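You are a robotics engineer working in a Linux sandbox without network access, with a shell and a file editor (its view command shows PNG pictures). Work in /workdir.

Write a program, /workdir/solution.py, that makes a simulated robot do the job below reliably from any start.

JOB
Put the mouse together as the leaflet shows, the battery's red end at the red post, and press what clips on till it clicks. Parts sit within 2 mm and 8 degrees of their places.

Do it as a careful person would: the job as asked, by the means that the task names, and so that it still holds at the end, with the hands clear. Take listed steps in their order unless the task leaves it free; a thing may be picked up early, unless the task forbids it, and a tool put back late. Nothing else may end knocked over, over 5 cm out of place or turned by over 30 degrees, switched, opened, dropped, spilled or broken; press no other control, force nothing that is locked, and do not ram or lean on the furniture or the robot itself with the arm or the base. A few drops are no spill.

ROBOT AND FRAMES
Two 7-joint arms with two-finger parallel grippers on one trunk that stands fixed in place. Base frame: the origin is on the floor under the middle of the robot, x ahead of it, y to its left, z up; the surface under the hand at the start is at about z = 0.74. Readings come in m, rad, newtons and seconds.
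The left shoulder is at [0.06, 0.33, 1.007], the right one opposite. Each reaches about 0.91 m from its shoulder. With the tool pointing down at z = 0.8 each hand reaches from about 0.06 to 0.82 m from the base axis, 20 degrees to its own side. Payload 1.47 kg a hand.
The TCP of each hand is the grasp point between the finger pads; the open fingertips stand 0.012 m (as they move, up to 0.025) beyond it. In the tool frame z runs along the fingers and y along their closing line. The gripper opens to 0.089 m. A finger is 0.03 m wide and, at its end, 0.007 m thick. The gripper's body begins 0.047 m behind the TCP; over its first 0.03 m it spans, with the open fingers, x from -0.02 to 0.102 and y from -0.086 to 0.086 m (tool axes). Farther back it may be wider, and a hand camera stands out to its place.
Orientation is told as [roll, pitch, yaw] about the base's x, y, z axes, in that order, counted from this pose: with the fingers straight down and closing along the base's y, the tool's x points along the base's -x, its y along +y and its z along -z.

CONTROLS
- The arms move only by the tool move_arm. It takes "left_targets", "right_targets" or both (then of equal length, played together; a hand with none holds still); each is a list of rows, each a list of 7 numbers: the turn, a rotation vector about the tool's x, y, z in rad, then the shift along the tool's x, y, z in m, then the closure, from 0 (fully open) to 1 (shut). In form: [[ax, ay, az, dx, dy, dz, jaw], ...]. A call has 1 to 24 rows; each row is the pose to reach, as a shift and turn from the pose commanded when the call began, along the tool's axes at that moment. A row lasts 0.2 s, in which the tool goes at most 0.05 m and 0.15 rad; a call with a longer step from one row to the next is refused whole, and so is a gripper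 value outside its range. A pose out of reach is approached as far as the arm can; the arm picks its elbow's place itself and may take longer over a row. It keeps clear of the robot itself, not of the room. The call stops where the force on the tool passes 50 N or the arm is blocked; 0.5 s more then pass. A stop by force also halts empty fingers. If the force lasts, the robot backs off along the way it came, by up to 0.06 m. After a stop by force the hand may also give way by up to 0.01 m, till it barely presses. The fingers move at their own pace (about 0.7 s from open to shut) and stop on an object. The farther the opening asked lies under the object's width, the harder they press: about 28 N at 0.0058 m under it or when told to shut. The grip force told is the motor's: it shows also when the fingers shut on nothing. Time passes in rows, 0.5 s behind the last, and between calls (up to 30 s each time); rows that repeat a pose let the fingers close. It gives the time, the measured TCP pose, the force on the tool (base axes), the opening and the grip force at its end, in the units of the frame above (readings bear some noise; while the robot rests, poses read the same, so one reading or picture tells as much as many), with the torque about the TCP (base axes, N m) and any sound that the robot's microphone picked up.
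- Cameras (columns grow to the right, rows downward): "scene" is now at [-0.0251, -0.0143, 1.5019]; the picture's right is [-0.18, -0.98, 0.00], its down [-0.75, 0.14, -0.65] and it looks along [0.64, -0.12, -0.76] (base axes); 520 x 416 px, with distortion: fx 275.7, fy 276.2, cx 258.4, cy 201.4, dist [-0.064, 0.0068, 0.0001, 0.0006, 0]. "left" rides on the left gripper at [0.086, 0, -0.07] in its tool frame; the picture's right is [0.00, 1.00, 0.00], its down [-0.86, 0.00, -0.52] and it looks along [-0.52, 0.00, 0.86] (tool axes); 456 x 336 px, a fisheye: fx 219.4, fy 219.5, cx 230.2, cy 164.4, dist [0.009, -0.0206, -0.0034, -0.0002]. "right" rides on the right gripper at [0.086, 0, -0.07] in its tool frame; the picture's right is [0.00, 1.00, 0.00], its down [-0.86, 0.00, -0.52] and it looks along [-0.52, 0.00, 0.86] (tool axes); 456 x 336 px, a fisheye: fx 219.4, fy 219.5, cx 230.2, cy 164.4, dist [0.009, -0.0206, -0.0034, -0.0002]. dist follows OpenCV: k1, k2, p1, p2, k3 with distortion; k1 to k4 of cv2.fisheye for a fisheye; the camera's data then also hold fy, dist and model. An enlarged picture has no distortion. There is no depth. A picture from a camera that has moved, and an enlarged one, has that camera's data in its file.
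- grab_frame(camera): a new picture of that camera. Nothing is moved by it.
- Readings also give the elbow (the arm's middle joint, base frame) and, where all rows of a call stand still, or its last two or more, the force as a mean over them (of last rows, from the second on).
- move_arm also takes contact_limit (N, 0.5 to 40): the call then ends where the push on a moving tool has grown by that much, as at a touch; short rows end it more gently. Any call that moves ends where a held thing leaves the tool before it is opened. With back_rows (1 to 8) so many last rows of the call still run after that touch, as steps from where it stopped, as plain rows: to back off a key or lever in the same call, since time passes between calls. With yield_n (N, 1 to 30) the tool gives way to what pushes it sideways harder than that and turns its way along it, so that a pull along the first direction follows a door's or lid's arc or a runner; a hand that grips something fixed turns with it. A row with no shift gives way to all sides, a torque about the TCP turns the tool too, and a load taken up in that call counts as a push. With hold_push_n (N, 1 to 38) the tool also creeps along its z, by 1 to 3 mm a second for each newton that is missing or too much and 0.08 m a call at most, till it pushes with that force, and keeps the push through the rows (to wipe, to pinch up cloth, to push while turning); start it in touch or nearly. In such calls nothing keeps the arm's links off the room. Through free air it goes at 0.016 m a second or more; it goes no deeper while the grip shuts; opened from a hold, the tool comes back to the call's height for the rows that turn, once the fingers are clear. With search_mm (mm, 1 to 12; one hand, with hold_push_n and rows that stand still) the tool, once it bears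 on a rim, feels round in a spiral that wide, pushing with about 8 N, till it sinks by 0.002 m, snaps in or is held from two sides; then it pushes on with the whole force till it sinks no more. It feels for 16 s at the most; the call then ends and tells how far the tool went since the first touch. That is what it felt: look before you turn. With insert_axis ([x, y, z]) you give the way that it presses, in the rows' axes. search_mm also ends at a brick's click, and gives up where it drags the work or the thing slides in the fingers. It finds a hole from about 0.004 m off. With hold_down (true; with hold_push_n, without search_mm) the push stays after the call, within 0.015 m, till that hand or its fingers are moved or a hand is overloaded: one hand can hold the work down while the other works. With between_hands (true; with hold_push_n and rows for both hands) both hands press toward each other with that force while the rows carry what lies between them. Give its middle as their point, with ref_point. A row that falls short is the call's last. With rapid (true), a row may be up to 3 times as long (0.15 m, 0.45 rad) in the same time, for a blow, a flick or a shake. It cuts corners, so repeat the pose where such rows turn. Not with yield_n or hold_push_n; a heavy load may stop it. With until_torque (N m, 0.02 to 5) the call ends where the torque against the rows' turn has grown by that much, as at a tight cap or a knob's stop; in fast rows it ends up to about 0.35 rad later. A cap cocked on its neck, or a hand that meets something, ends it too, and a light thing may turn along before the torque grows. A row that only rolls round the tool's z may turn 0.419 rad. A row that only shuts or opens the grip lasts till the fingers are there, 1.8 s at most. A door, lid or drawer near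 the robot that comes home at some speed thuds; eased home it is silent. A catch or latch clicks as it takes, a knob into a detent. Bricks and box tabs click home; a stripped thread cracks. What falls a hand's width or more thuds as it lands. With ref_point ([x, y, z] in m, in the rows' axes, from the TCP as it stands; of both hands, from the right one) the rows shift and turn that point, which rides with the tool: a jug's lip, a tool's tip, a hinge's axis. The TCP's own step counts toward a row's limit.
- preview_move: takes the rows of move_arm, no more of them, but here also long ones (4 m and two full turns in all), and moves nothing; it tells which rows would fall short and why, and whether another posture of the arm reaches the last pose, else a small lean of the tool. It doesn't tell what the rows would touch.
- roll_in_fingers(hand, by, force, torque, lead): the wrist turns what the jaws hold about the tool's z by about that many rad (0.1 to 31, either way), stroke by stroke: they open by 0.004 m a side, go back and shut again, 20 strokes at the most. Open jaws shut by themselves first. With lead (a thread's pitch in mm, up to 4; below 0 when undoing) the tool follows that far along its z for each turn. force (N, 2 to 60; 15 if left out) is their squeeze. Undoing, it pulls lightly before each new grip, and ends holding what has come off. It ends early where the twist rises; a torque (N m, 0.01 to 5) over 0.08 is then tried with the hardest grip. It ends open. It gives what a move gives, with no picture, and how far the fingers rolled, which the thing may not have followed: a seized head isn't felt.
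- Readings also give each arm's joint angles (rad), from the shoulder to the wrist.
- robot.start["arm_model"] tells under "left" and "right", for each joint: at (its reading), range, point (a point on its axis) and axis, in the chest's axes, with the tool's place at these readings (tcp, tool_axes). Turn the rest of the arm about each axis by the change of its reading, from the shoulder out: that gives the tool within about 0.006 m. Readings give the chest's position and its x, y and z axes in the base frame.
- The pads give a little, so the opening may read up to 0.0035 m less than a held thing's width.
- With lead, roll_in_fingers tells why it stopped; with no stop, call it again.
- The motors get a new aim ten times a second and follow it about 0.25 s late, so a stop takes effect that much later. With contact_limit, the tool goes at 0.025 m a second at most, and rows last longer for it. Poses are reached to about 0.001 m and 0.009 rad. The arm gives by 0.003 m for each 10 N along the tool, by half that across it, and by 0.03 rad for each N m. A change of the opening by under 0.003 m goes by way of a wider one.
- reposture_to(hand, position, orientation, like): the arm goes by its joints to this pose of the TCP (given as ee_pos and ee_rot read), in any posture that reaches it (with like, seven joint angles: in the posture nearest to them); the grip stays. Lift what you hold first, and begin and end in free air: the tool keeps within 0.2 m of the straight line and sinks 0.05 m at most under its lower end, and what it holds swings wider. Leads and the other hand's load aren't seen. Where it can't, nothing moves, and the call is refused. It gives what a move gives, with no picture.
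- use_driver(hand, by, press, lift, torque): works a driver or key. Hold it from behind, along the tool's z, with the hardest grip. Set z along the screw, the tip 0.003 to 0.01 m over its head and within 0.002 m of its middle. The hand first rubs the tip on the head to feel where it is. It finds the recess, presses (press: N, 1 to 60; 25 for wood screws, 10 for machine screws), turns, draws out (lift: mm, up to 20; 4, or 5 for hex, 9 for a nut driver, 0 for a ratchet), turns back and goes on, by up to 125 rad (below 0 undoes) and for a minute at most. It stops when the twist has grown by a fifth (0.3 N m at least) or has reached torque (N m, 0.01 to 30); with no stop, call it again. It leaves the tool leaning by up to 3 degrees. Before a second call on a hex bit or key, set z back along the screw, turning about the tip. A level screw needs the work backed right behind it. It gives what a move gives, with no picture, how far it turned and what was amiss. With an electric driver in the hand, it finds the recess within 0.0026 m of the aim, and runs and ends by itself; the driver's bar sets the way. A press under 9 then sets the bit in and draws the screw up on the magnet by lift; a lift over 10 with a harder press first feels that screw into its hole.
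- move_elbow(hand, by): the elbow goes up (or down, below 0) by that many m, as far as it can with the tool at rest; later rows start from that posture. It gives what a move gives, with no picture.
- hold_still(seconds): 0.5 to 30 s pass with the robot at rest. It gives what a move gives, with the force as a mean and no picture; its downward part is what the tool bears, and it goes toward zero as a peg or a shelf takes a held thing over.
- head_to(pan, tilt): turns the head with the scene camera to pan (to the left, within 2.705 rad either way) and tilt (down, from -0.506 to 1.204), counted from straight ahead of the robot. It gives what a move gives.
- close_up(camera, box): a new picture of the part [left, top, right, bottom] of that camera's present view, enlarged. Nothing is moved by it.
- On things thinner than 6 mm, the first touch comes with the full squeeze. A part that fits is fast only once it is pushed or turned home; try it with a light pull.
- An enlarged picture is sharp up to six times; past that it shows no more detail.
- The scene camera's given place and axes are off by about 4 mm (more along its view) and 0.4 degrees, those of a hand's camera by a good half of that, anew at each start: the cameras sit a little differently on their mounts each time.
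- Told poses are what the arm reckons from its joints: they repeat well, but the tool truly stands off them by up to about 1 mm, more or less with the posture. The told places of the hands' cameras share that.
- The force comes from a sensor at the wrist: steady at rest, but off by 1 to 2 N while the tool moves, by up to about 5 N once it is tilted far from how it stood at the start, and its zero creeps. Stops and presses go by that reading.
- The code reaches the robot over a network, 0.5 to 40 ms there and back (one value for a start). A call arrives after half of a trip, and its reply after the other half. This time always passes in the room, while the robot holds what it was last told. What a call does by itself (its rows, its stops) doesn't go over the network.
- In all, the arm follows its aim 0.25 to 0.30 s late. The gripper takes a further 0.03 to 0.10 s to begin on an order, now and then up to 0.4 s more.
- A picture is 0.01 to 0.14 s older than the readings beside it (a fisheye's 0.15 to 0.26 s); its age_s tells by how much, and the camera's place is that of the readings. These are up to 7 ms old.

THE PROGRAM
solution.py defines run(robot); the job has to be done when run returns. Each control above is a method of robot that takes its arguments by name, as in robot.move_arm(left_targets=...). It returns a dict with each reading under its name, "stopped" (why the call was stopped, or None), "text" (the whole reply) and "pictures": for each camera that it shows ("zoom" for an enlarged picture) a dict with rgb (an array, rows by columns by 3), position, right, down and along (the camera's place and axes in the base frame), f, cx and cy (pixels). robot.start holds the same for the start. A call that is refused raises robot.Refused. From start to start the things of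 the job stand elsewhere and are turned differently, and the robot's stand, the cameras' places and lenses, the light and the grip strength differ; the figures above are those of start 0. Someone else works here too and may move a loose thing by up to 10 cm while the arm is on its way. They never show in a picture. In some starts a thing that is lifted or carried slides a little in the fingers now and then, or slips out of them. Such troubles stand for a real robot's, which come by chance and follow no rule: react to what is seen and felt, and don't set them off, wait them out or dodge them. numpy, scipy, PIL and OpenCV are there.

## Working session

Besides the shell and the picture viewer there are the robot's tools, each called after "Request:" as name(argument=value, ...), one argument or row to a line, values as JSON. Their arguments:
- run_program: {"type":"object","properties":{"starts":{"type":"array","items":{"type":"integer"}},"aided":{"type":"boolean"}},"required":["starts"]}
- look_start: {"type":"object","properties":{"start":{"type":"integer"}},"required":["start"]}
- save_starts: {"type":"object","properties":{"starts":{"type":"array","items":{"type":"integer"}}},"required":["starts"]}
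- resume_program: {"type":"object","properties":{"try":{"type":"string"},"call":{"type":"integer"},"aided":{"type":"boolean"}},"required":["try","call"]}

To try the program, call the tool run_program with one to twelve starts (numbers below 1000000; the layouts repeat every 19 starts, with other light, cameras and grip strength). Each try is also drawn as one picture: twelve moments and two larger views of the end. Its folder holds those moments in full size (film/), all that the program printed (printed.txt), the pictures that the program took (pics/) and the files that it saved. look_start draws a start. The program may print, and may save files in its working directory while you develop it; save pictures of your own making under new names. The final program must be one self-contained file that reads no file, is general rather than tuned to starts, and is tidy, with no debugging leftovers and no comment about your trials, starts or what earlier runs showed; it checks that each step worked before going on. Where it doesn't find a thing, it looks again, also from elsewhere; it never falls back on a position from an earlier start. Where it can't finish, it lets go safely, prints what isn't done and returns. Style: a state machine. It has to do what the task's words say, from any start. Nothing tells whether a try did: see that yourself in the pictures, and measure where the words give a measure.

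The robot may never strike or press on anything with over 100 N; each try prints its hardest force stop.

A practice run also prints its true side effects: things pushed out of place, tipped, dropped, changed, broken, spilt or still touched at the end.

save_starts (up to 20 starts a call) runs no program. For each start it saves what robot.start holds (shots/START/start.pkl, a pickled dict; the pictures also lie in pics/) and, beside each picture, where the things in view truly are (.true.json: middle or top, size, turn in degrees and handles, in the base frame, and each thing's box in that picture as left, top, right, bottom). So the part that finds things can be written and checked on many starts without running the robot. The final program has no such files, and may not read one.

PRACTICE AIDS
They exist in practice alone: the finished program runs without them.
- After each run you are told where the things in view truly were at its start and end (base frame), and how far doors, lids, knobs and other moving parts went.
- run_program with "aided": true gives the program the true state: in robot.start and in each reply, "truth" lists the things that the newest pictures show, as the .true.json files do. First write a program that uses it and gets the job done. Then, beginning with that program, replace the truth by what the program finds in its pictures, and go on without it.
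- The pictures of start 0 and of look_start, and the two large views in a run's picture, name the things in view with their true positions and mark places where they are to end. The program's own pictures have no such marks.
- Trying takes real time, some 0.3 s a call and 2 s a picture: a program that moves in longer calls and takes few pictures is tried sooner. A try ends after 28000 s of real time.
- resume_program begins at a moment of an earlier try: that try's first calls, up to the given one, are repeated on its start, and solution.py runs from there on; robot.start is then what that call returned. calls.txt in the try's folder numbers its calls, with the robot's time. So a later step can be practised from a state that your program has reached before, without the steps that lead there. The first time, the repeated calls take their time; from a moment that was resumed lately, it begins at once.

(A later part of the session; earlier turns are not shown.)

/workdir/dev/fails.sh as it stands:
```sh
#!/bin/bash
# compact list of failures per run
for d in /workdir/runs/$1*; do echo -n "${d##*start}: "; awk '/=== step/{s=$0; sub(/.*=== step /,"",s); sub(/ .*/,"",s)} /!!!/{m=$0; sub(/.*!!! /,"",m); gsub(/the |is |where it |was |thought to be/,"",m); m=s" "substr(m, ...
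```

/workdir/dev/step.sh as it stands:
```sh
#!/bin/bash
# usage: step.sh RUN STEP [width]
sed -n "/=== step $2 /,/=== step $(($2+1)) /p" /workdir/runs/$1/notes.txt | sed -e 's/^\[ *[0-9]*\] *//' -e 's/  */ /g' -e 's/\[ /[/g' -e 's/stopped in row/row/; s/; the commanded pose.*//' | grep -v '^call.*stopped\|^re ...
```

```bash
cd /workdir; dev/fails.sh 038 60; for d in runs/038*; do echo -n "${d##*start} "; tail -1 $d/notes.txt; done
```

```text
40: [4 take: fingers shut to 2.9 mm on lens, not to 9.9 mm] [5 carry: right arm: stopped in row 7 (right hand): held thing ] [5 locate: circuit board not ] [10 take: right arm: stopped in row 2 (right hand): held thing l] 
42: [3 take: fingers shut to 4.8 mm on weight, not to 12.0 mm] [3 locate: weight not ] 
43: 
44: [1 take: fingers shut to 7.1 mm on battery, not to 13.9 mm] [10 carry: right arm: stopped in row 4 (right hand): held thing ] [10 take: right arm: stopped in row 2 (right hand): held thing l]x5 
45: [2 take: fingers shut to 5.3 mm on weight, not to 12.0 mm] [2 locate: weight not ] 
46: 
47: [3 carry: right arm: stopped in row 6 (right hand): held thing ] [11 carry: right arm: stopped in row 8 (right hand): held thing ] [11 carry: right arm: stopped in row 3 (right hand): held thing ] 
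48: 
49: [11 take: left arm: stopped in row 2 (left hand): held thing lef] 
50: [2 take: weight not seen] [2 locate: weight not ] 
53: [10 carry: right arm: stopped in row 2 (right hand): held thing ] [10 place: pink cover has slipped out of fingers] [10 locate: pink cover not ] [11 take: right arm: stopped in row 2 (right hand): held thing l] [11 review: scroll wheel has left its seat] [8 check: scroll wheel does not sit in its seat]x7 
60: [9 carry: right arm: stopped in row 1 (right hand): held thing ] [10 carry: left arm: stopped in row 5 (left hand): held thing le] [10 carry: right arm: stopped in row 1 (right hand): held thing ] 
40 [1448] end, cpu 182 {'n': 158, 'off': 141, 'y': -432}
42 [1468] end, cpu 182 {'n': 146, 'off': 105, 'y': -409}
43 [1102] end, cpu 134 {'n': 96, 'off': 168, 'y': -497}
44 [1756] end, cpu 275 {'n': 144, 'off': 145, 'y': -405}
45 [1426] end, cpu 184 {'n': 115, 'off': 166, 'y': -409}
46 [1404] end, cpu 205 {'n': 95, 'off': 165, 'y': -400}
47 [1543] end, cpu 217 {'n': 135, 'off': 138, 'y': -467}
48 [1288] end, cpu 171 {'n': 99, 'off': 192, 'y': -427}
49 [1753] end, cpu 309 {'n': 140, 'off': 108, 'y': -419}
50 [1267] end, cpu 153 {'n': 101, 'off': 110, 'y': -436}
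53 [2913] end, cpu 464 {'n': 247, 'off': 182, 'y': -484}
60 [1647] end, cpu 226 {'n': 164, 'off': 168, 'y': -439}
```

```bash
cd /workdir && wc -l src/*.py && cat dev/build.sh dev/go.sh && ls runs | tail -15 && cat src/i_job.py
```

```text
   252 src/a_geometry.py
   234 src/b_models.py
   255 src/c_arm.py
   296 src/d_vision.py
   267 src/e_world.py
   343 src/f_looking.py
   302 src/g_planner.py
   185 src/h_hands.py
   261 src/i_job.py
  2395 total
#!/bin/bash
# usage: dev/build.sh [dev/eN.py]  -> solution.py
cd /workdir; cat src/*.py "$@" > solution.py
#!/bin/bash
# usage: dev/go.sh ["python statements"]  -> solution.py with the dev wrapper
cd /workdir; (cat src/*.py dev/wrap.py; echo "$1") > solution.py; python -m py_compile solution.py && echo built
035_start51
036_start29
037_start35
038_start40
038_start42
038_start43
038_start44
038_start45
038_start46
038_start47
038_start48
038_start49
038_start50
038_start53
038_start60


# ---------------------------------------------------------------- the job

CLIP_FORCES = 5, 9, 14, 20
TILES = [(x, y, 0) for y in (-150, 40) for x in (0, 210, -210)]  # places on the mat from which all of it can be seen


class Step:
    """One part to go in.

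    The seat is given in the frame of the base, or of the part that it goes on.  The part starts into its seat at the
    entry height, till where it keeps so far behind, and it may be let go at one of the lifts above the seat.  The spot
    on the base is where fingers can press it.
    """

    def __init__(self, kind, seat, entry, spot, lifts=(0,), behind=0., on=None, clips=False):
        self.part, self.seat, self.entry, self.spot = Thing(kind), seat, entry, spot
        self.lifts, self.behind, self.on, self.clips, self.repeats = lifts, behind, on, clips, 0

    def support(self, world):
        return self.on.part if self.on else world.base

    def place(self, world):
        return self.support(world).pose @ self.seat

    def site(self, world):
        seat = self.place(world)
        arrivals = [(moved(seat, lift * EZ), 0.15 * lift) for lift in self.lifts]
        return Site(arrivals, (), seat, self.support(world), self.entry, -self.behind * seat[:3, 0], snug=True)


def leaflet_steps():
    across = turn(EZ, 90 * DEG)
    lens = Step(LENS, shift(17, 0, 4), 5, shift(24))
    board = Step(CIRCUIT_BOARD, shift(29.1, 0, 9), 10, shift(39.1) @ across)
    return [Step(RECEIVER, shift(-29, 14, 4), 5, shift(-29, 18)),
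            Step(BATTERY, shift(-21.5, 0, 11), 12, shift(-21.5), lifts=range(6), clips=True),
            *(Step(WEIGHT, shift(-5, side * 17, 12.5), 5, shift(-5, side * 20)) for side in (1, -1)), lens, board,
            *(Step(SWITCH, shift(3.95, side * 13.03, 1.6), 3, shift(36, side * 16.5), on=board, clips=True) for side in (1, -1)),
            Step(WHEEL, shift(10, 0, 13), 5, shift(39.1), lifts=(0, 1), on=board),
            Step(BUTTON, shift(0, 0, 6.6), 7, shift(10), on=lens, clips=True),
            *(Step(cover, shift(z=4), 8.5, shift(21.6, side * 27.4) @ across, lifts=(4, 5, 6), clips=True)
              for cover, side in ((PINK_COVER, 1), (GREY_COVER, -1))),
            Step(PALM_SHELL, shift(z=4), 5, shift(-18) @ across, behind=2.2, clips=True)]


class Assembly:
    """The state machine: each state is a method that returns the next state."""

    TRIES, PLANS = 24, 32  # the most failures and plans for one part

    def __init__(self, robot):
        self.rig = Rig(robot)
        self.pilot = Pilot(self.rig)
        self.eyes = Eyes(self.rig, self.pilot)
        self.scout, self.hands = Scout(self.rig, self.pilot, self.eyes), Hands(self.rig, self.pilot, self.eyes)
        self.steps = leaflet_steps()
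        self.world = self.planner = self.step = self.site = self.transfer = self.target = None
        self.tally, self.tried, self.unheard = collections.Counter(), [], 0

    @property
    def part(self):
        return self.step.part

    @property
    def clips_done(self):
        return [step for step in self.steps if step.clips and step.part.seated]

    @property
    def clipped(self):
        return self.step is not None and self.step.clips and self.rig.clicks > len(self.clips_done)

    def run(self, state=None):
        state = state or self.get_ready
        while state:
            try:
                state = state()
            except Failure as failure:
                print(f'{state.__name__}: {failure}')
                self.tally['failures'] += 1
                state = self.recover if self.tally['failures'] < self.TRIES else self.give_up

    def get_ready(self):
        self.pilot.start()
        view = self.scout.find_station()
        self.world = self.scout.world
        self.world.parts, self.planner = [step.part for step in self.steps], Planner(self.world, self.rig.arms)
        self.scout.survey(self.world.parts, view)
        return self.calibrate

    def calibrate(self):
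        for arm in sorted(self.rig.arms, key=lambda arm: np.linalg.norm(self.world.base.middle - arm.shoulder)):
            if arm not in self.eyes.calibrated:
                self.eyes.calibrate(arm)
        return self.next_step

    def next_step(self):
        self.step = None
        if self.rig.clicks < len(self.clips_done):
            return self.clip_again
        self.rig.clicks = len(self.clips_done)
        self.step = next((step for step in self.steps if not step.part.seated), None)
        if self.step is None:
            return self.finish
        for record in (self.tally, self.tried, self.hands.missed):
            record.clear()
        return self.check if self.step.repeats else self.locate

    def clip_again(self):
        due = len(self.clips_done)
        try:
            for step in self.clips_done[::-1]:
                if self.rig.clicks < due:
                    self.hands.press(step.part, step.part.pose, self.world.base.pose @ step.spot, CLIP_FORCES)
        finally:
            self.unheard += max(due - self.rig.clicks, 0)
            self.rig.clicks = due
        return self.next_step

    def find(self):
        world, part, turn_now = self.world, self.part, self.tally['searches'] % 4
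        self.tally['searches'] += 1
        if turn_now in (0, 2):
            self.pilot.park()
            loose = [other for other in world.parts if not other.seated] if turn_now else [part]
            self.scout.survey(loose, self.scout.overview(world.station, ROAM))
        elif turn_now == 1:
            self.scout.look_round(part, [world.base.middle], 85, self.step.place(world))
        else:
            self.scout.look_round(part, apply(world.station, TILES), 130, self.step.place(world))
        if part.pose is None:
            raise Failure(f'the {part.kind.name} is not to be seen')
        return self.locate

    def locate(self):
        part = self.part
        if part.pose is None:
            return self.find
        if not self.scout.locate(part):
            part.pose = None
            raise Failure(f'the {part.kind.name} is not where it was thought to be')
        if self.pressable(part.pose):
            return self.check
        for other in self.world.neighbours(part, 35):
            if not self.scout.locate(other):
                other.pose = None
        return self.plan

    def plan(self):
        def cost(transfer):
            repeats = sum(1 + (other.arm is transfer.arm) for other in self.tried
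                          if abs(other.width - transfer.width) < 0.01 and other.held[:3, 2] @ transfer.held[:3, 2] > 0.99)
            return transfer.cost + 0.6 * repeats + 3 * sum(abs(width - transfer.width) < 1.5 for width in self.hands.missed)

        self.tally['plans'] += 1
        if self.tally['plans'] > self.PLANS:
            return self.give_up
        self.site = self.step.site(self.world)
        transfers = self.planner.transfers(self.part, [self.site]) if self.tally['grabs'] < 3 else []
        if not transfers:
            return self.shove
        self.transfer = min(transfers, key=cost)
        self.target = self.transfer.target
        self.tried.append(self.transfer)
        return self.take

    def shove(self):
        shove = self.planner.shove(self.part, (self.tally['shoves'] + self.tally['failures']) // 2)
        self.tally['shoves'] += 1
        self.tally['grabs'] = 0
        if shove is None:
            raise Failure(f'the {self.part.kind.name} can neither be gripped nor pushed where it lies')
        self.hands.shove(self.part, shove)
        return self.locate

    def take(self):
        self.tally['grabs'] += 1
        self.hands.take(self.part, self.transfer)
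        self.tally['grabs'] = self.tally['looks'] = self.tally['presses'] = 0
        return self.carry

    def carry(self):
        self.tally['looks'] += 1
        self.target = self.hands.carry(self.target, self.transfer.site)
        return self.place

    def place(self):
        arm, site = self.transfer.arm, self.transfer.site
        lift = self.transfer.target[2, 3] - site.rest[2, 3]
        left = self.hands.lower(self.target, site, lift)
        if not self.hands.holding:
            raise Failure(f'the {self.part.kind.name} has slipped out of the fingers')
        if not self.clipped and left > 1.6 and left + lift > site.entry - 1.5:
            if self.tally['looks'] > 2:
                raise Failure(f'the {self.part.kind.name} stays {left:.1f} mm above its place')
            arm.go(moved(arm.aim, 10 * EZ), stride=4)
            return self.carry
        if site is self.site and self.step.clips and lift < 0.5 and not self.clipped:
            self.hands.push(arm, arm.pose[2, 3] - left - 0.5, CLIP_FORCES[:2])
        self.hands.release(self.transfer.gaps[1])
        return self.check if site is self.site else self.locate

    def misfit(self, pose):
        """How far the middle of the part is from its seat at this pose, and by what angle it is turned."""
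        kind, seat = self.part.kind, self.step.place(self.world)
        return apply(pose, kind.mesh.centre) - apply(seat, kind.mesh.centre), kind.apart(pose, seat)[1]

    def pressable(self, pose):
        offset, angle = self.misfit(pose)
        return np.linalg.norm(offset[:2]) < 3 and offset[2] < self.step.entry + 1 and angle < 15 * DEG and self.tally['presses'] < 3

    def check(self):
        step, part = self.step, self.part
        seat = step.place(self.world)
        seen = self.scout.inspect(part, seat)
        offset, angle = self.misfit(part.pose)
        sits = seen and np.linalg.norm(np.maximum(offset, [-np.inf, -np.inf, 0])) < 1.4 and angle < 6 * DEG
        if self.clipped or sits and (not step.clips or self.tally['presses'] > 1):
            part.pose, part.seated = seat, True
            return self.review
        if self.pressable(part.pose) and (seen or not self.tally['presses']):
            return self.press
        self.tally['presses'] = 3
        raise Failure(f'the {part.kind.name} does not sit in its seat')

    def review(self):
        """Takes up again the steps whose parts do not clip on and have left their seats since."""
        for step in self.steps:
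            if step.part.seated and not step.clips and step is not self.step and step.repeats < 2 and self.scout.astray(step.part):
                print(f'review: the {step.part.kind.name} has left its seat')
                step.part.seated, step.repeats = False, step.repeats + 1
        return self.next_step

    def press(self):
        step = self.step
        self.tally['presses'] += 1
        self.hands.press(step.part, step.place(self.world), self.world.base.pose @ step.spot, CLIP_FORCES if step.clips else (6,))
        return self.check

    def recover(self):
        if self.planner is None:
            return self.get_ready
        if self.pilot.out:
            self.hands.clear(self.pilot.out, self.clipped)
        if len(self.eyes.calibrated) < 2:
            return self.calibrate
        return self.next_step if self.step is None else self.check if self.clipped else self.locate

    def give_up(self):
        try:
            if self.pilot.out:
                self.hands.clear(self.pilot.out, self.clipped)
                self.pilot.park()
        except Failure as failure:
            print(f'give_up: {failure}')
        print('Not done; still to go in:', ', '.join(step.part.kind.name for step in self.steps if not step.part.seated))

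    def finish(self):
        self.pilot.park()
        print(f'Not done: all parts are in, but {self.unheard} did not click.' if self.unheard else 'The mouse is put together.')
```

```bash
cd /workdir && dev/step.sh 038_start53 11 220 | head -80
```

```text
=== step 11 grey cover call 903
located grey cover {2: 2.3} [216.21 13.91 -12.53] e[-40.4 -5.5 107.8] gap 0.00
plan r>SEAT c11.9 w53.2 lean 31/10 gaps [3.0, 0.7] lift 6
sight 11 take grey cover score 2.5 shift [-1.06 -0.33 -0.13] turn [-0.05 0.01 0.07] open 58.9
free 924 miss [-0.23 0.18 0.35] F [0.3 0.5 -0.6] 4.0 floor 1.0
touch 925 miss [-0.33 0.28 2.85] F [0.5 0.3 -0.1] 2.0 floor 1.0
!!! take: right arm: row 2 (right hand): the held thing left the tool
located grey cover {2: 3.3} [223.21 17.04 -13.82] e[-54.8 -3.3 111.1] gap -1.63
plan r>mat[-0.1 0.8 -0.6] c27.4 w38.0 lean 3/3 gaps [3.0, 3.0] lift 0
sight 11 take grey cover score 3.6 shift [0.14 0.18 0.11] turn [-0.02 -0.01 -0.13] open 44.4
free 951 miss [0.76 -0.1 -0.7 ] F [0.5 -0.2 -0.8] 4.0 floor 2.1
sight 11 carry grey cover score 2.1 shift [-0.02 0.01 0.45] turn [-0.11 -0.09 0.04] open 37.7
free 965 miss [-0.14 0.02 -0.12] F [0.4 -0.1 -0.7] 4.0 floor 2.9
located grey cover {2: 2.1} [111.94 -125.12 -12.55] e[-81.1 -4. -176.1] gap 0.00
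plan l>rim[-0.1 0.4 -0.9] c20.0 w50.5 lean 71/17 gaps [3.0, 1.4] lift 0
sight 11 take grey cover score 2.9 shift [0.57 0.03 -0.08] turn [-0.01 -0.01 0.01] open 56.3
free 1000 miss [0.16 0.59 -0.1 ] F [0.2 0.8 -1.3] 4.0 floor 0.4
touch 1001 miss [0.16 0.69 2.4 ] F [-0.1 1.1 -0.4] 2.0 floor 0.4
sight 11 carry grey cover score 1.2 shift [0.07 -0.11 0.12] turn [-0.48 -0.89 0.23] open 50.5
sight 11 carry project board score 0.0 shift [-0. 0.56 -0. ] turn [0. 0. 0.1] open 50.5
free 1021 miss [0.59 -0.04 0.47] F [0.9 0.4 0.8] 4.0 floor 0.6
located grey cover {2: 1.8} [50.12 -182.99 -11.57] e[-23.6 -7.2 90.3] gap 0.00
plan r>SEAT c10.0 w53.2 lean 35/10 gaps [2.0, 1.0] lift 6
sight 11 take grey cover score 2.6 shift [-0.86 -0.56 -0.16] turn [-0.01 0.08 -0.08] open 56.8
free 1050 miss [0.08 0.4 0.37] F [0.7 0.5 -1. ] 4.0 floor 2.1
sight 11 carry grey cover score 2.6 shift [0.19 -0. 0.31] turn [0.41 -1.29 -0.38] open 53.1
sight 11 carry base score 0.9 shift [-0.14 0.23 -0.02] turn [0. 0.01 0.11] open 53.1
free 1066 miss [-0.24 -0.16 -0.85] F [-0.3 -0.6 -1.2] 4.0 floor 11.8 finger 0.8 base [57.8 -7.2 13.1] box0
inspected {2: 1.8} [-0.47 -0.89 2.49] [1.6 -1.66 0.13]
free 1088 miss [-0.71 0.6 2.99] F [-0.1 0.1 2.6] 5.0 floor 32.4
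call 1089 heard 'snap'
free 1089 miss [-0.01 0.3 3.79] F [1.5 -2.7 5.1] 9.0 floor 31.2
inspected {2: 1.9} [-0.94 -0.93 0.58] [0.11 -1.88 -1. ]
!!! review: the scroll wheel has left its seat
=== step 8 scroll wheel call 1103
inspected {2: 1.8} [0.1 -1.54 0.77] [3.03 -0. -1.47]
touch 1122 miss [-0.28 0.91 3.64] F [1. 0.1 0.5] 6.0 floor 31.6 finger -0.4 speed button [23.5 4.9 33.6] box2
inspected {2: 3.1} [0.08 -1.81 1.03] [0.71 -0. -2.46]
free 1147 miss [-0.42 0.16 3.54] F [1.8 -1.9 3.4] 6.0 floor 31.5 finger -0.6 speed button [23.6 4.3 33.1] box2
inspected {2: 3.1} [0.05 -1.76 1.06] [0.06 0. -2.49]
touch 1172 miss [-0.63 0.46 3.94] F [1. -0.5 0.8] 6.0 floor 31.9 finger -0.7 speed button [23.5 -4.7 33.6] box3
inspected {2: 3.2} [0.03 -1.51 0.96] [0.39 -0. -2.29]
!!! check: the scroll wheel does not sit in its seat
located scroll wheel {2: 2.8} [38.55 -1.46 22.45] e[-0. 0. -1.9] gap 12.45
plan r>SEAT c8.0 w6.6 lean 10/10 gaps [1.4, 2.0] lift 1
sight 8 take scroll wheel score 4.1 shift [0.17 0.11 -0.03] turn [-0. 0. -0.3] open 9.9
free 1210 miss [0.54 0.26 0.34] F [1. -0.3 -0.9] 4.0 floor 22.9 finger 1.5 circuit board [44.1 -6.3 25.3] box1
sight 8 carry scroll wheel score 4.0 shift [0.16 -0. 0.55] turn [-0.01 0.08 -0.15] open 6.4
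sight 8 carry circuit board score -2.1 shift [0.44 -0.41 0.01] turn [-0. -0. 0.] open 6.4
touch 1223 miss [0.54 0.48 2.26] F [1. 0.4 -0.4] 4.0 floor 26.1
touch 1224 miss [0.34 0.28 1.76] F [1. 0. -0.4] 5.0 floor 25.6
inspected {2: 2.7} [0.83 -0.1 3.36] [0.15 -0. -0.28]
touch 1251 miss [0.02 0.66 9.44] F [1. -0.4 -0.3] 6.0 floor 37.4
inspected {2: 2.8} [0.69 0. 3.36] [0.29 -0. -0.18]
touch 1276 miss [-0.12 0.11 6.94] F [0.9 0. -0.7] 6.0 floor 34.9 finger 1.2 speed button [22.5 -4.4 34.7] box3
inspected {2: 2.8} [0.57 0.01 3.41] [0.32 -0. -0.2 ]
touch 1301 miss [-0.17 -0.79 6.94] F [1. 0.2 -0.4] 6.0 floor 34.9 finger 1.2 speed button [22.5 4. 34.7] box2
inspected {2: 2.9} [0.47 -0.03 3.24] [0.27 -0. -0.08]
!!! check: the scroll wheel does not sit in its seat
located scroll wheel {2: 2.6} [39.85 0.24 24.88] e[0. 0. 0.1] gap 14.88
plan r>SEAT c7.2 w6.6 lean 0/0 gaps [2.0, 1.4] lift 1
sight 8 take scroll wheel score 4.1 shift [-0.15 0.01 -0.02] turn [0. 0. -0.52] open 10.7
free 1336 miss [-0.24 0.19 0.24] F [1.2 0. -0.8] 4.0 floor 29.0
sight 8 carry scroll wheel score 4.5 shift [0.01 0.01 0.35] turn [-0.03 -0.28 0.28] open 6.4
sight 8 carry circuit board score -3.7 shift [-0.35 0.32 -0.02] turn [-0. -0. 0.01] open 6.4
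touch 1345 miss [0.19 0.13 4.11] F [1.4 -0.1 -1.2] 4.0 floor 31.7
touch 1347 miss [-0.21 -0.17 4.21] F [1.7 -0.3 -1.2] 5.0 floor 31.9
touch 1349 miss [0.29 0.58 4.01] F [1.6 -0.2 -0.7] 6.0 floor 31.6
free 1351 miss [-0.21 0.75 1.61] F [1.6 -0.8 1.2] 7.0 floor 29.2
inspected {2: 2.7} [0.12 0.92 3.41] [0.36 -0. 0.64]
touch 1378 miss [-0.67 0.36 6.84] F [1.2 -0.3 -0.1] 6.0 floor 34.8 finger 0.8 speed button [22.9 -4.4 34.3] box1
inspected {2: 2.9} [0.04 0.93 3.29] [0.45 -0. 0.72]
touch 1400 miss [-0.68 0.56 6.64] F [1.3 -0.4 -0.4] 6.0 floor 34.6 finger 0.5 speed button [23. 4.9 34.2] box0
inspected {2: 2.9} [-0.02 0.96 3.42] [0.44 -0. 0.6 ]
touch 1425 miss [-0.53 0.61 6.74] F [1.2 -0.7 -0.3] 6.0 floor 34.7 finger 0.6 speed button [22.9 -4.4 34.3] box1
inspected {2: 2.7} [-0.06 1.08 3.33] [0.42 -0. 0.59]
!!! check: the scroll wheel does not sit in its seat
located scroll wheel {2: 2.8} [38.97 1.37 24.92] e[-0. 0. 0.8] gap 14.92
plan r>SEAT c6.9 w6.6 lean 10/10 gaps [3.0, 1.4] lift 1
sight 8 take scroll wheel score 4.2 shift [-0.16 -0.26 0. ] turn [-0. -0. -0.33] open 12.5
```

```bash
cd /workdir && grep -n "=== step" runs/038_start53/notes.txt; dev/step.sh 038_start53 8 200 | head -40; echo ....; tail -60 runs/038_start53/notes.txt | cut -c1-200; ls runs/038_start53
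```

```text
3:[ 168] === step 0 receiver call 109
14:[ 211] === step 1 battery call 156
32:[ 293] === step 2 weight call 230
44:[ 337] === step 3 weight call 274
65:[ 456] === step 4 lens call 381
79:[ 511] === step 5 circuit board call 439
94:[ 566] === step 6 microswitch call 490
111:[ 615] === step 7 microswitch call 538
128:[ 664] === step 8 scroll wheel call 588
145:[ 724] === step 9 speed button call 651
163:[ 768] === step 10 pink cover call 698
209:[1427] === step 11 grey cover call 903
254:[1660] === step 8 scroll wheel call 1103
439:[2743] === step 12 palm shell call 2005
442:[2753] === step 12 palm shell call 2013
477:[2864] === step 13  call 2115
488:[2908] === step 13  call 2144
=== step 8 scroll wheel call 588
located scroll wheel {2: 3.4} [125.11 65.27 12.64] e[0. 0. 0.] gap 2.64
located speed button {2: 4.8} [102.95 30.27 0. ] e[-0. 0. 84.7] gap 0.00
plan r>SEAT c7.0 w6.6 lean 0/0 gaps [1.4, 3.0] lift 1
sight 8 take scroll wheel score 3.2 shift [0.16 -0.07 -0.02] turn [-0.01 0. 0.06] open 9.6
free 618 miss [-0.21 0.43 0.18] F [0.1 -0.1 -0.3] 4.0 floor 17.7 finger 1.5 wheel stand [120. 58.4 16.3] box1
sight 8 carry scroll wheel score 0.8 shift [-0.12 0.13 -0.29] turn [0.08 0.36 0.2 ] open 6.4
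sight 8 carry circuit board score 8.8 shift [-0.37 0.87 0.03] turn [-0. 0.01 0.27] open 6.4
free 633 miss [0.13 -0.12 0.09] F [0.2 -0.3 -0.3] 4.0 floor 27.5 finger 2.3 circuit board [34.1 6.3 25.3] box0
inspected {2: 3.2} [-0.22 0.46 0.43] [0.91 -0. 0.43]
=== step 9 speed button call 651
=== step 8 scroll wheel call 1103
inspected {2: 1.8} [0.1 -1.54 0.77] [3.03 -0. -1.47]
touch 1122 miss [-0.28 0.91 3.64] F [1. 0.1 0.5] 6.0 floor 31.6 finger -0.4 speed button [23.5 4.9 33.6] box2
inspected {2: 3.1} [0.08 -1.81 1.03] [0.71 -0. -2.46]
free 1147 miss [-0.42 0.16 3.54] F [1.8 -1.9 3.4] 6.0 floor 31.5 finger -0.6 speed button [23.6 4.3 33.1] box2
inspected {2: 3.1} [0.05 -1.76 1.06] [0.06 0. -2.49]
touch 1172 miss [-0.63 0.46 3.94] F [1. -0.5 0.8] 6.0 floor 31.9 finger -0.7 speed button [23.5 -4.7 33.6] box3
inspected {2: 3.2} [0.03 -1.51 0.96] [0.39 -0. -2.29]
!!! check: the scroll wheel does not sit in its seat
located scroll wheel {2: 2.8} [38.55 -1.46 22.45] e[-0. 0. -1.9] gap 12.45
plan r>SEAT c8.0 w6.6 lean 10/10 gaps [1.4, 2.0] lift 1
sight 8 take scroll wheel score 4.1 shift [0.17 0.11 -0.03] turn [-0. 0. -0.3] open 9.9
free 1210 miss [0.54 0.26 0.34] F [1. -0.3 -0.9] 4.0 floor 22.9 finger 1.5 circuit board [44.1 -6.3 25.3] box1
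sight 8 carry scroll wheel score 4.0 shift [0.16 -0. 0.55] turn [-0.01 0.08 -0.15] open 6.4
sight 8 carry circuit board score -2.1 shift [0.44 -0.41 0.01] turn [-0. -0. 0.] open 6.4
touch 1223 miss [0.54 0.48 2.26] F [1. 0.4 -0.4] 4.0 floor 26.1
touch 1224 miss [0.34 0.28 1.76] F [1. 0. -0.4] 5.0 floor 25.6
inspected {2: 2.7} [0.83 -0.1 3.36] [0.15 -0. -0.28]
touch 1251 miss [0.02 0.66 9.44] F [1. -0.4 -0.3] 6.0 floor 37.4
inspected {2: 2.8} [0.69 0. 3.36] [0.29 -0. -0.18]
touch 1276 miss [-0.12 0.11 6.94] F [0.9 0. -0.7] 6.0 floor 34.9 finger 1.2 speed button [22.5 -4.4 34.7] box3
inspected {2: 2.8} [0.57 0.01 3.41] [0.32 -0. -0.2 ]
touch 1301 miss [-0.17 -0.79 6.94] F [1. 0.2 -0.4] 6.0 floor 34.9 finger 1.2 speed button [22.5 4. 34.7] box2
inspected {2: 2.9} [0.47 -0.03 3.24] [0.27 -0. -0.08]
!!! check: the scroll wheel does not sit in its seat
located scroll wheel {2: 2.6} [39.85 0.24 24.88] e[0. 0. 0.1] gap 14.88
plan r>SEAT c7.2 w6.6 lean 0/0 gaps [2.0, 1.4] lift 1
sight 8 take scroll wheel score 4.1 shift [-0.15 0.01 -0.02] turn [0. 0. -0.52] open 10.7
free 1336 miss [-0.24 0.19 0.24] F [1.2 0. -0.8] 4.0 floor 29.0
....
[2735]       glance [ 0.3  -0.32 -0.12] 3.2
[2742]       glance [-0.21 -0.53  0.04] 2.5
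[2742]   inspected {2: 3.3} [0.08 0.65 1.03] [ 0.46 -0.    0.85]
[2742]       review receiver 1.3 0.4 1
[2743]       review weight 0.5 0.5 2
[2743]       review weight 0.6 0.4 1
[2743]       review lens 0.0 0.0 0
[2743]       review circuit board 0.8 0.1 2
[2743] === step 12 palm shell call 2005
[2751]    call 2011 heard 'snap'
[2751]       free  2011 miss [-0.01  0.55  1.89] F [1.1 0.3 2.3] 5.0 floor 31.3 finger -1.1 grey cover [ 15.7 -13.3  32.4] box1
[2753] === step 12 palm shell call 2013
[2765]   located palm shell {2: 2.6} [ -42.45 -111.19    0.8 ] e[   1.5    0.4 -139. ] gap 0.00
[2766]   plan r>SEAT c4.8 w58.0 lean 2/0 gaps [3.0, 2.0] lift 0
[2774]     sight 12 take palm shell score 2.1 shift [ 0.2   0.3  -0.02] turn [ 0.    0.01 -0.15] open 64.1
[2776]       free  2038 miss [-0.72 -0.28 -0.37] F [ 0.9  0.3 -0.9] 4.0 floor 2.6
[2789]     sight 12 carry palm shell score 2.6 shift [ 0.37 -0.02  0.02] turn [ 0.16  1.46 -0.13] open 57.7
[2790]     sight 12 carry base score 0.2 shift [-0.27  0.27  0.02] turn [-0.  0. -0.] open 57.7
[2794]       free  2053 miss [-0.4   0.02 -0.01] F [ 0.1  0.  -0.7] 3.0 floor 8.5
[2797]    call 2054 heard 'snap'
[2797]       free  2054 miss [-0.7   0.42  1.99] F [-1.   1.5  1.5] 4.0 floor 7.0 finger 2.8 base [ -3.1 -25.2   7.8] box1
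[2800]    call 2055 heard 'pop'
[2805]       glance [ 0.18 -0.37 -0.26] 1.5
[2810]       glance [-0.02 -0.54 -0.12] 1.8
[2810]   inspected {2: 2.4} [-1.21  0.39  1.79] [-0.47  0.48  0.63]
[2820]    call 2075 heard 'snap, pop'
[2820]       touch 2075 miss [0.08 0.27 3.88] F [ 0.8  0.1 -0.7] 5.0 floor 37.9
[2822]       free  2076 miss [-0.13  0.47  5.48] F [ 2.2 -1.9  6.7] 9.0 floor 37.5
[2824]       free  2077 miss [-0.23  0.57  7.88] F [ 3.3 -3.4  9.4] 14.0 floor 37.4
[2826]       free  2078 miss [-0.23  0.67 10.88] F [ 4.51 -5.99 13.8 ] 20.0 floor 37.4
[2831]       glance [ 0.21 -0.63 -0.05] 1.2
[2837]       glance [ 0.17  0.02 -0.37] 1.4
[2837]   inspected {2: 2.7} [-1.09  0.25  0.44] [-0.28 -0.13 -0.02]
[2847]       free  2099 miss [-1.18  0.67  3.38] F [0.1 0.1 4.2] 5.0 floor 37.4
[2849]       free  2100 miss [-1.08  0.87  5.28] F [ 0.8 -1.5  6.7] 9.0 floor 37.3
[2850]       free  2101 miss [-1.18  0.97  7.68] F [ 1.3 -2.7  9.3] 14.0 floor 37.2
[2852]       free  2102 miss [-1.28  1.17 10.58] F [ 2.41 -5.2  13.3 ] 20.0 floor 37.1
[2858]       glance [-0.18 -0.48 -0.09] 1.2
[2863]       glance [-0.25  0.01 -0.21] 1.1
[2864]   inspected {2: 2.9} [-1.06  0.21  0.37] [ 0.85  0.01 -0.12]
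[2864]       review receiver 0.0 0.0 0
[2864]       review weight 0.0 0.0 0
[2864]       review weight 0.0 0.0 0
[2864]       review lens 0.0 0.0 0
[2864]       review circuit board 0.4 0.4 1
[2864]       review scroll wheel 2.4 0.7 1
[2864] === step 13  call 2115
[2876]       touch 2123 miss [-0.17  0.22  3.78] F [ 0.6 -0.6  0.1] 5.0 floor 37.8 finger 0.3 palm shell [-15.5   0.2  37.6] box0
[2879]       touch 2124 miss [-0.27  0.32  5.78] F [ 1.1 -0.8  0.4] 9.0 floor 37.8 finger 0.3 palm shell [-15.5   0.2  37.6] box0
[2882]       free  2125 miss [-0.27  0.42  7.88] F [ 3.31 -4.2   9.9 ] 14.0 floor 37.4 finger -0.1 palm shell [-15.5   0.2  37.6] box0
[2884]       free  2126 miss [-0.38  0.52 10.78] F [ 4.71 -6.79 14.4 ] 20.0 floor 37.3 finger -0.2 palm shell [-15.5   0.2  37.6] box0
[2894]       free  2133 miss [-0.16 -0.1   1.49] F [ 1.2 -0.8  1.7] 5.0 floor 30.9 finger -1.2 grey cover [ 15.3 -14.2  32.2] box1
[2895]       free  2134 miss [-0.26  0.1   3.09] F [ 2.  -2.7  5.3] 9.0 floor 30.4 finger -1.4 grey cover [ 15.6 -14.6  32. ] box1
[2897]       free  2135 miss [-0.36  0.2   5.39] F [ 2.91 -5.6   8.9 ] 14.0 floor 30.2 finger -1.6 grey cover [ 15.6 -14.6  32. ] box1
[2898]       free  2136 miss [-0.36  0.3   8.19] F [ 4.01 -7.19 12.  ] 20.0 floor 30.0 finger -1.6 grey cover [ 15.6 -14.6  32. ] box1
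[2906]    call 2142 heard 'snap'
[2906]       free  2142 miss [0.21 0.25 2.19] F [ 1.  -0.2  2.1] 5.0 floor 31.6 finger -0.6 pink cover [15.9 13.9 32.2] box1
[2908] === step 13  call 2144
[2913] !!! The mouse is put together.
[2913] end, cpu 464 {'n': 247, 'off': 182, 'y': -484}
calls.txt
film
film.png
log.pkl
notes.txt
pics
printed.txt
snaps.pkl
solution.py
```

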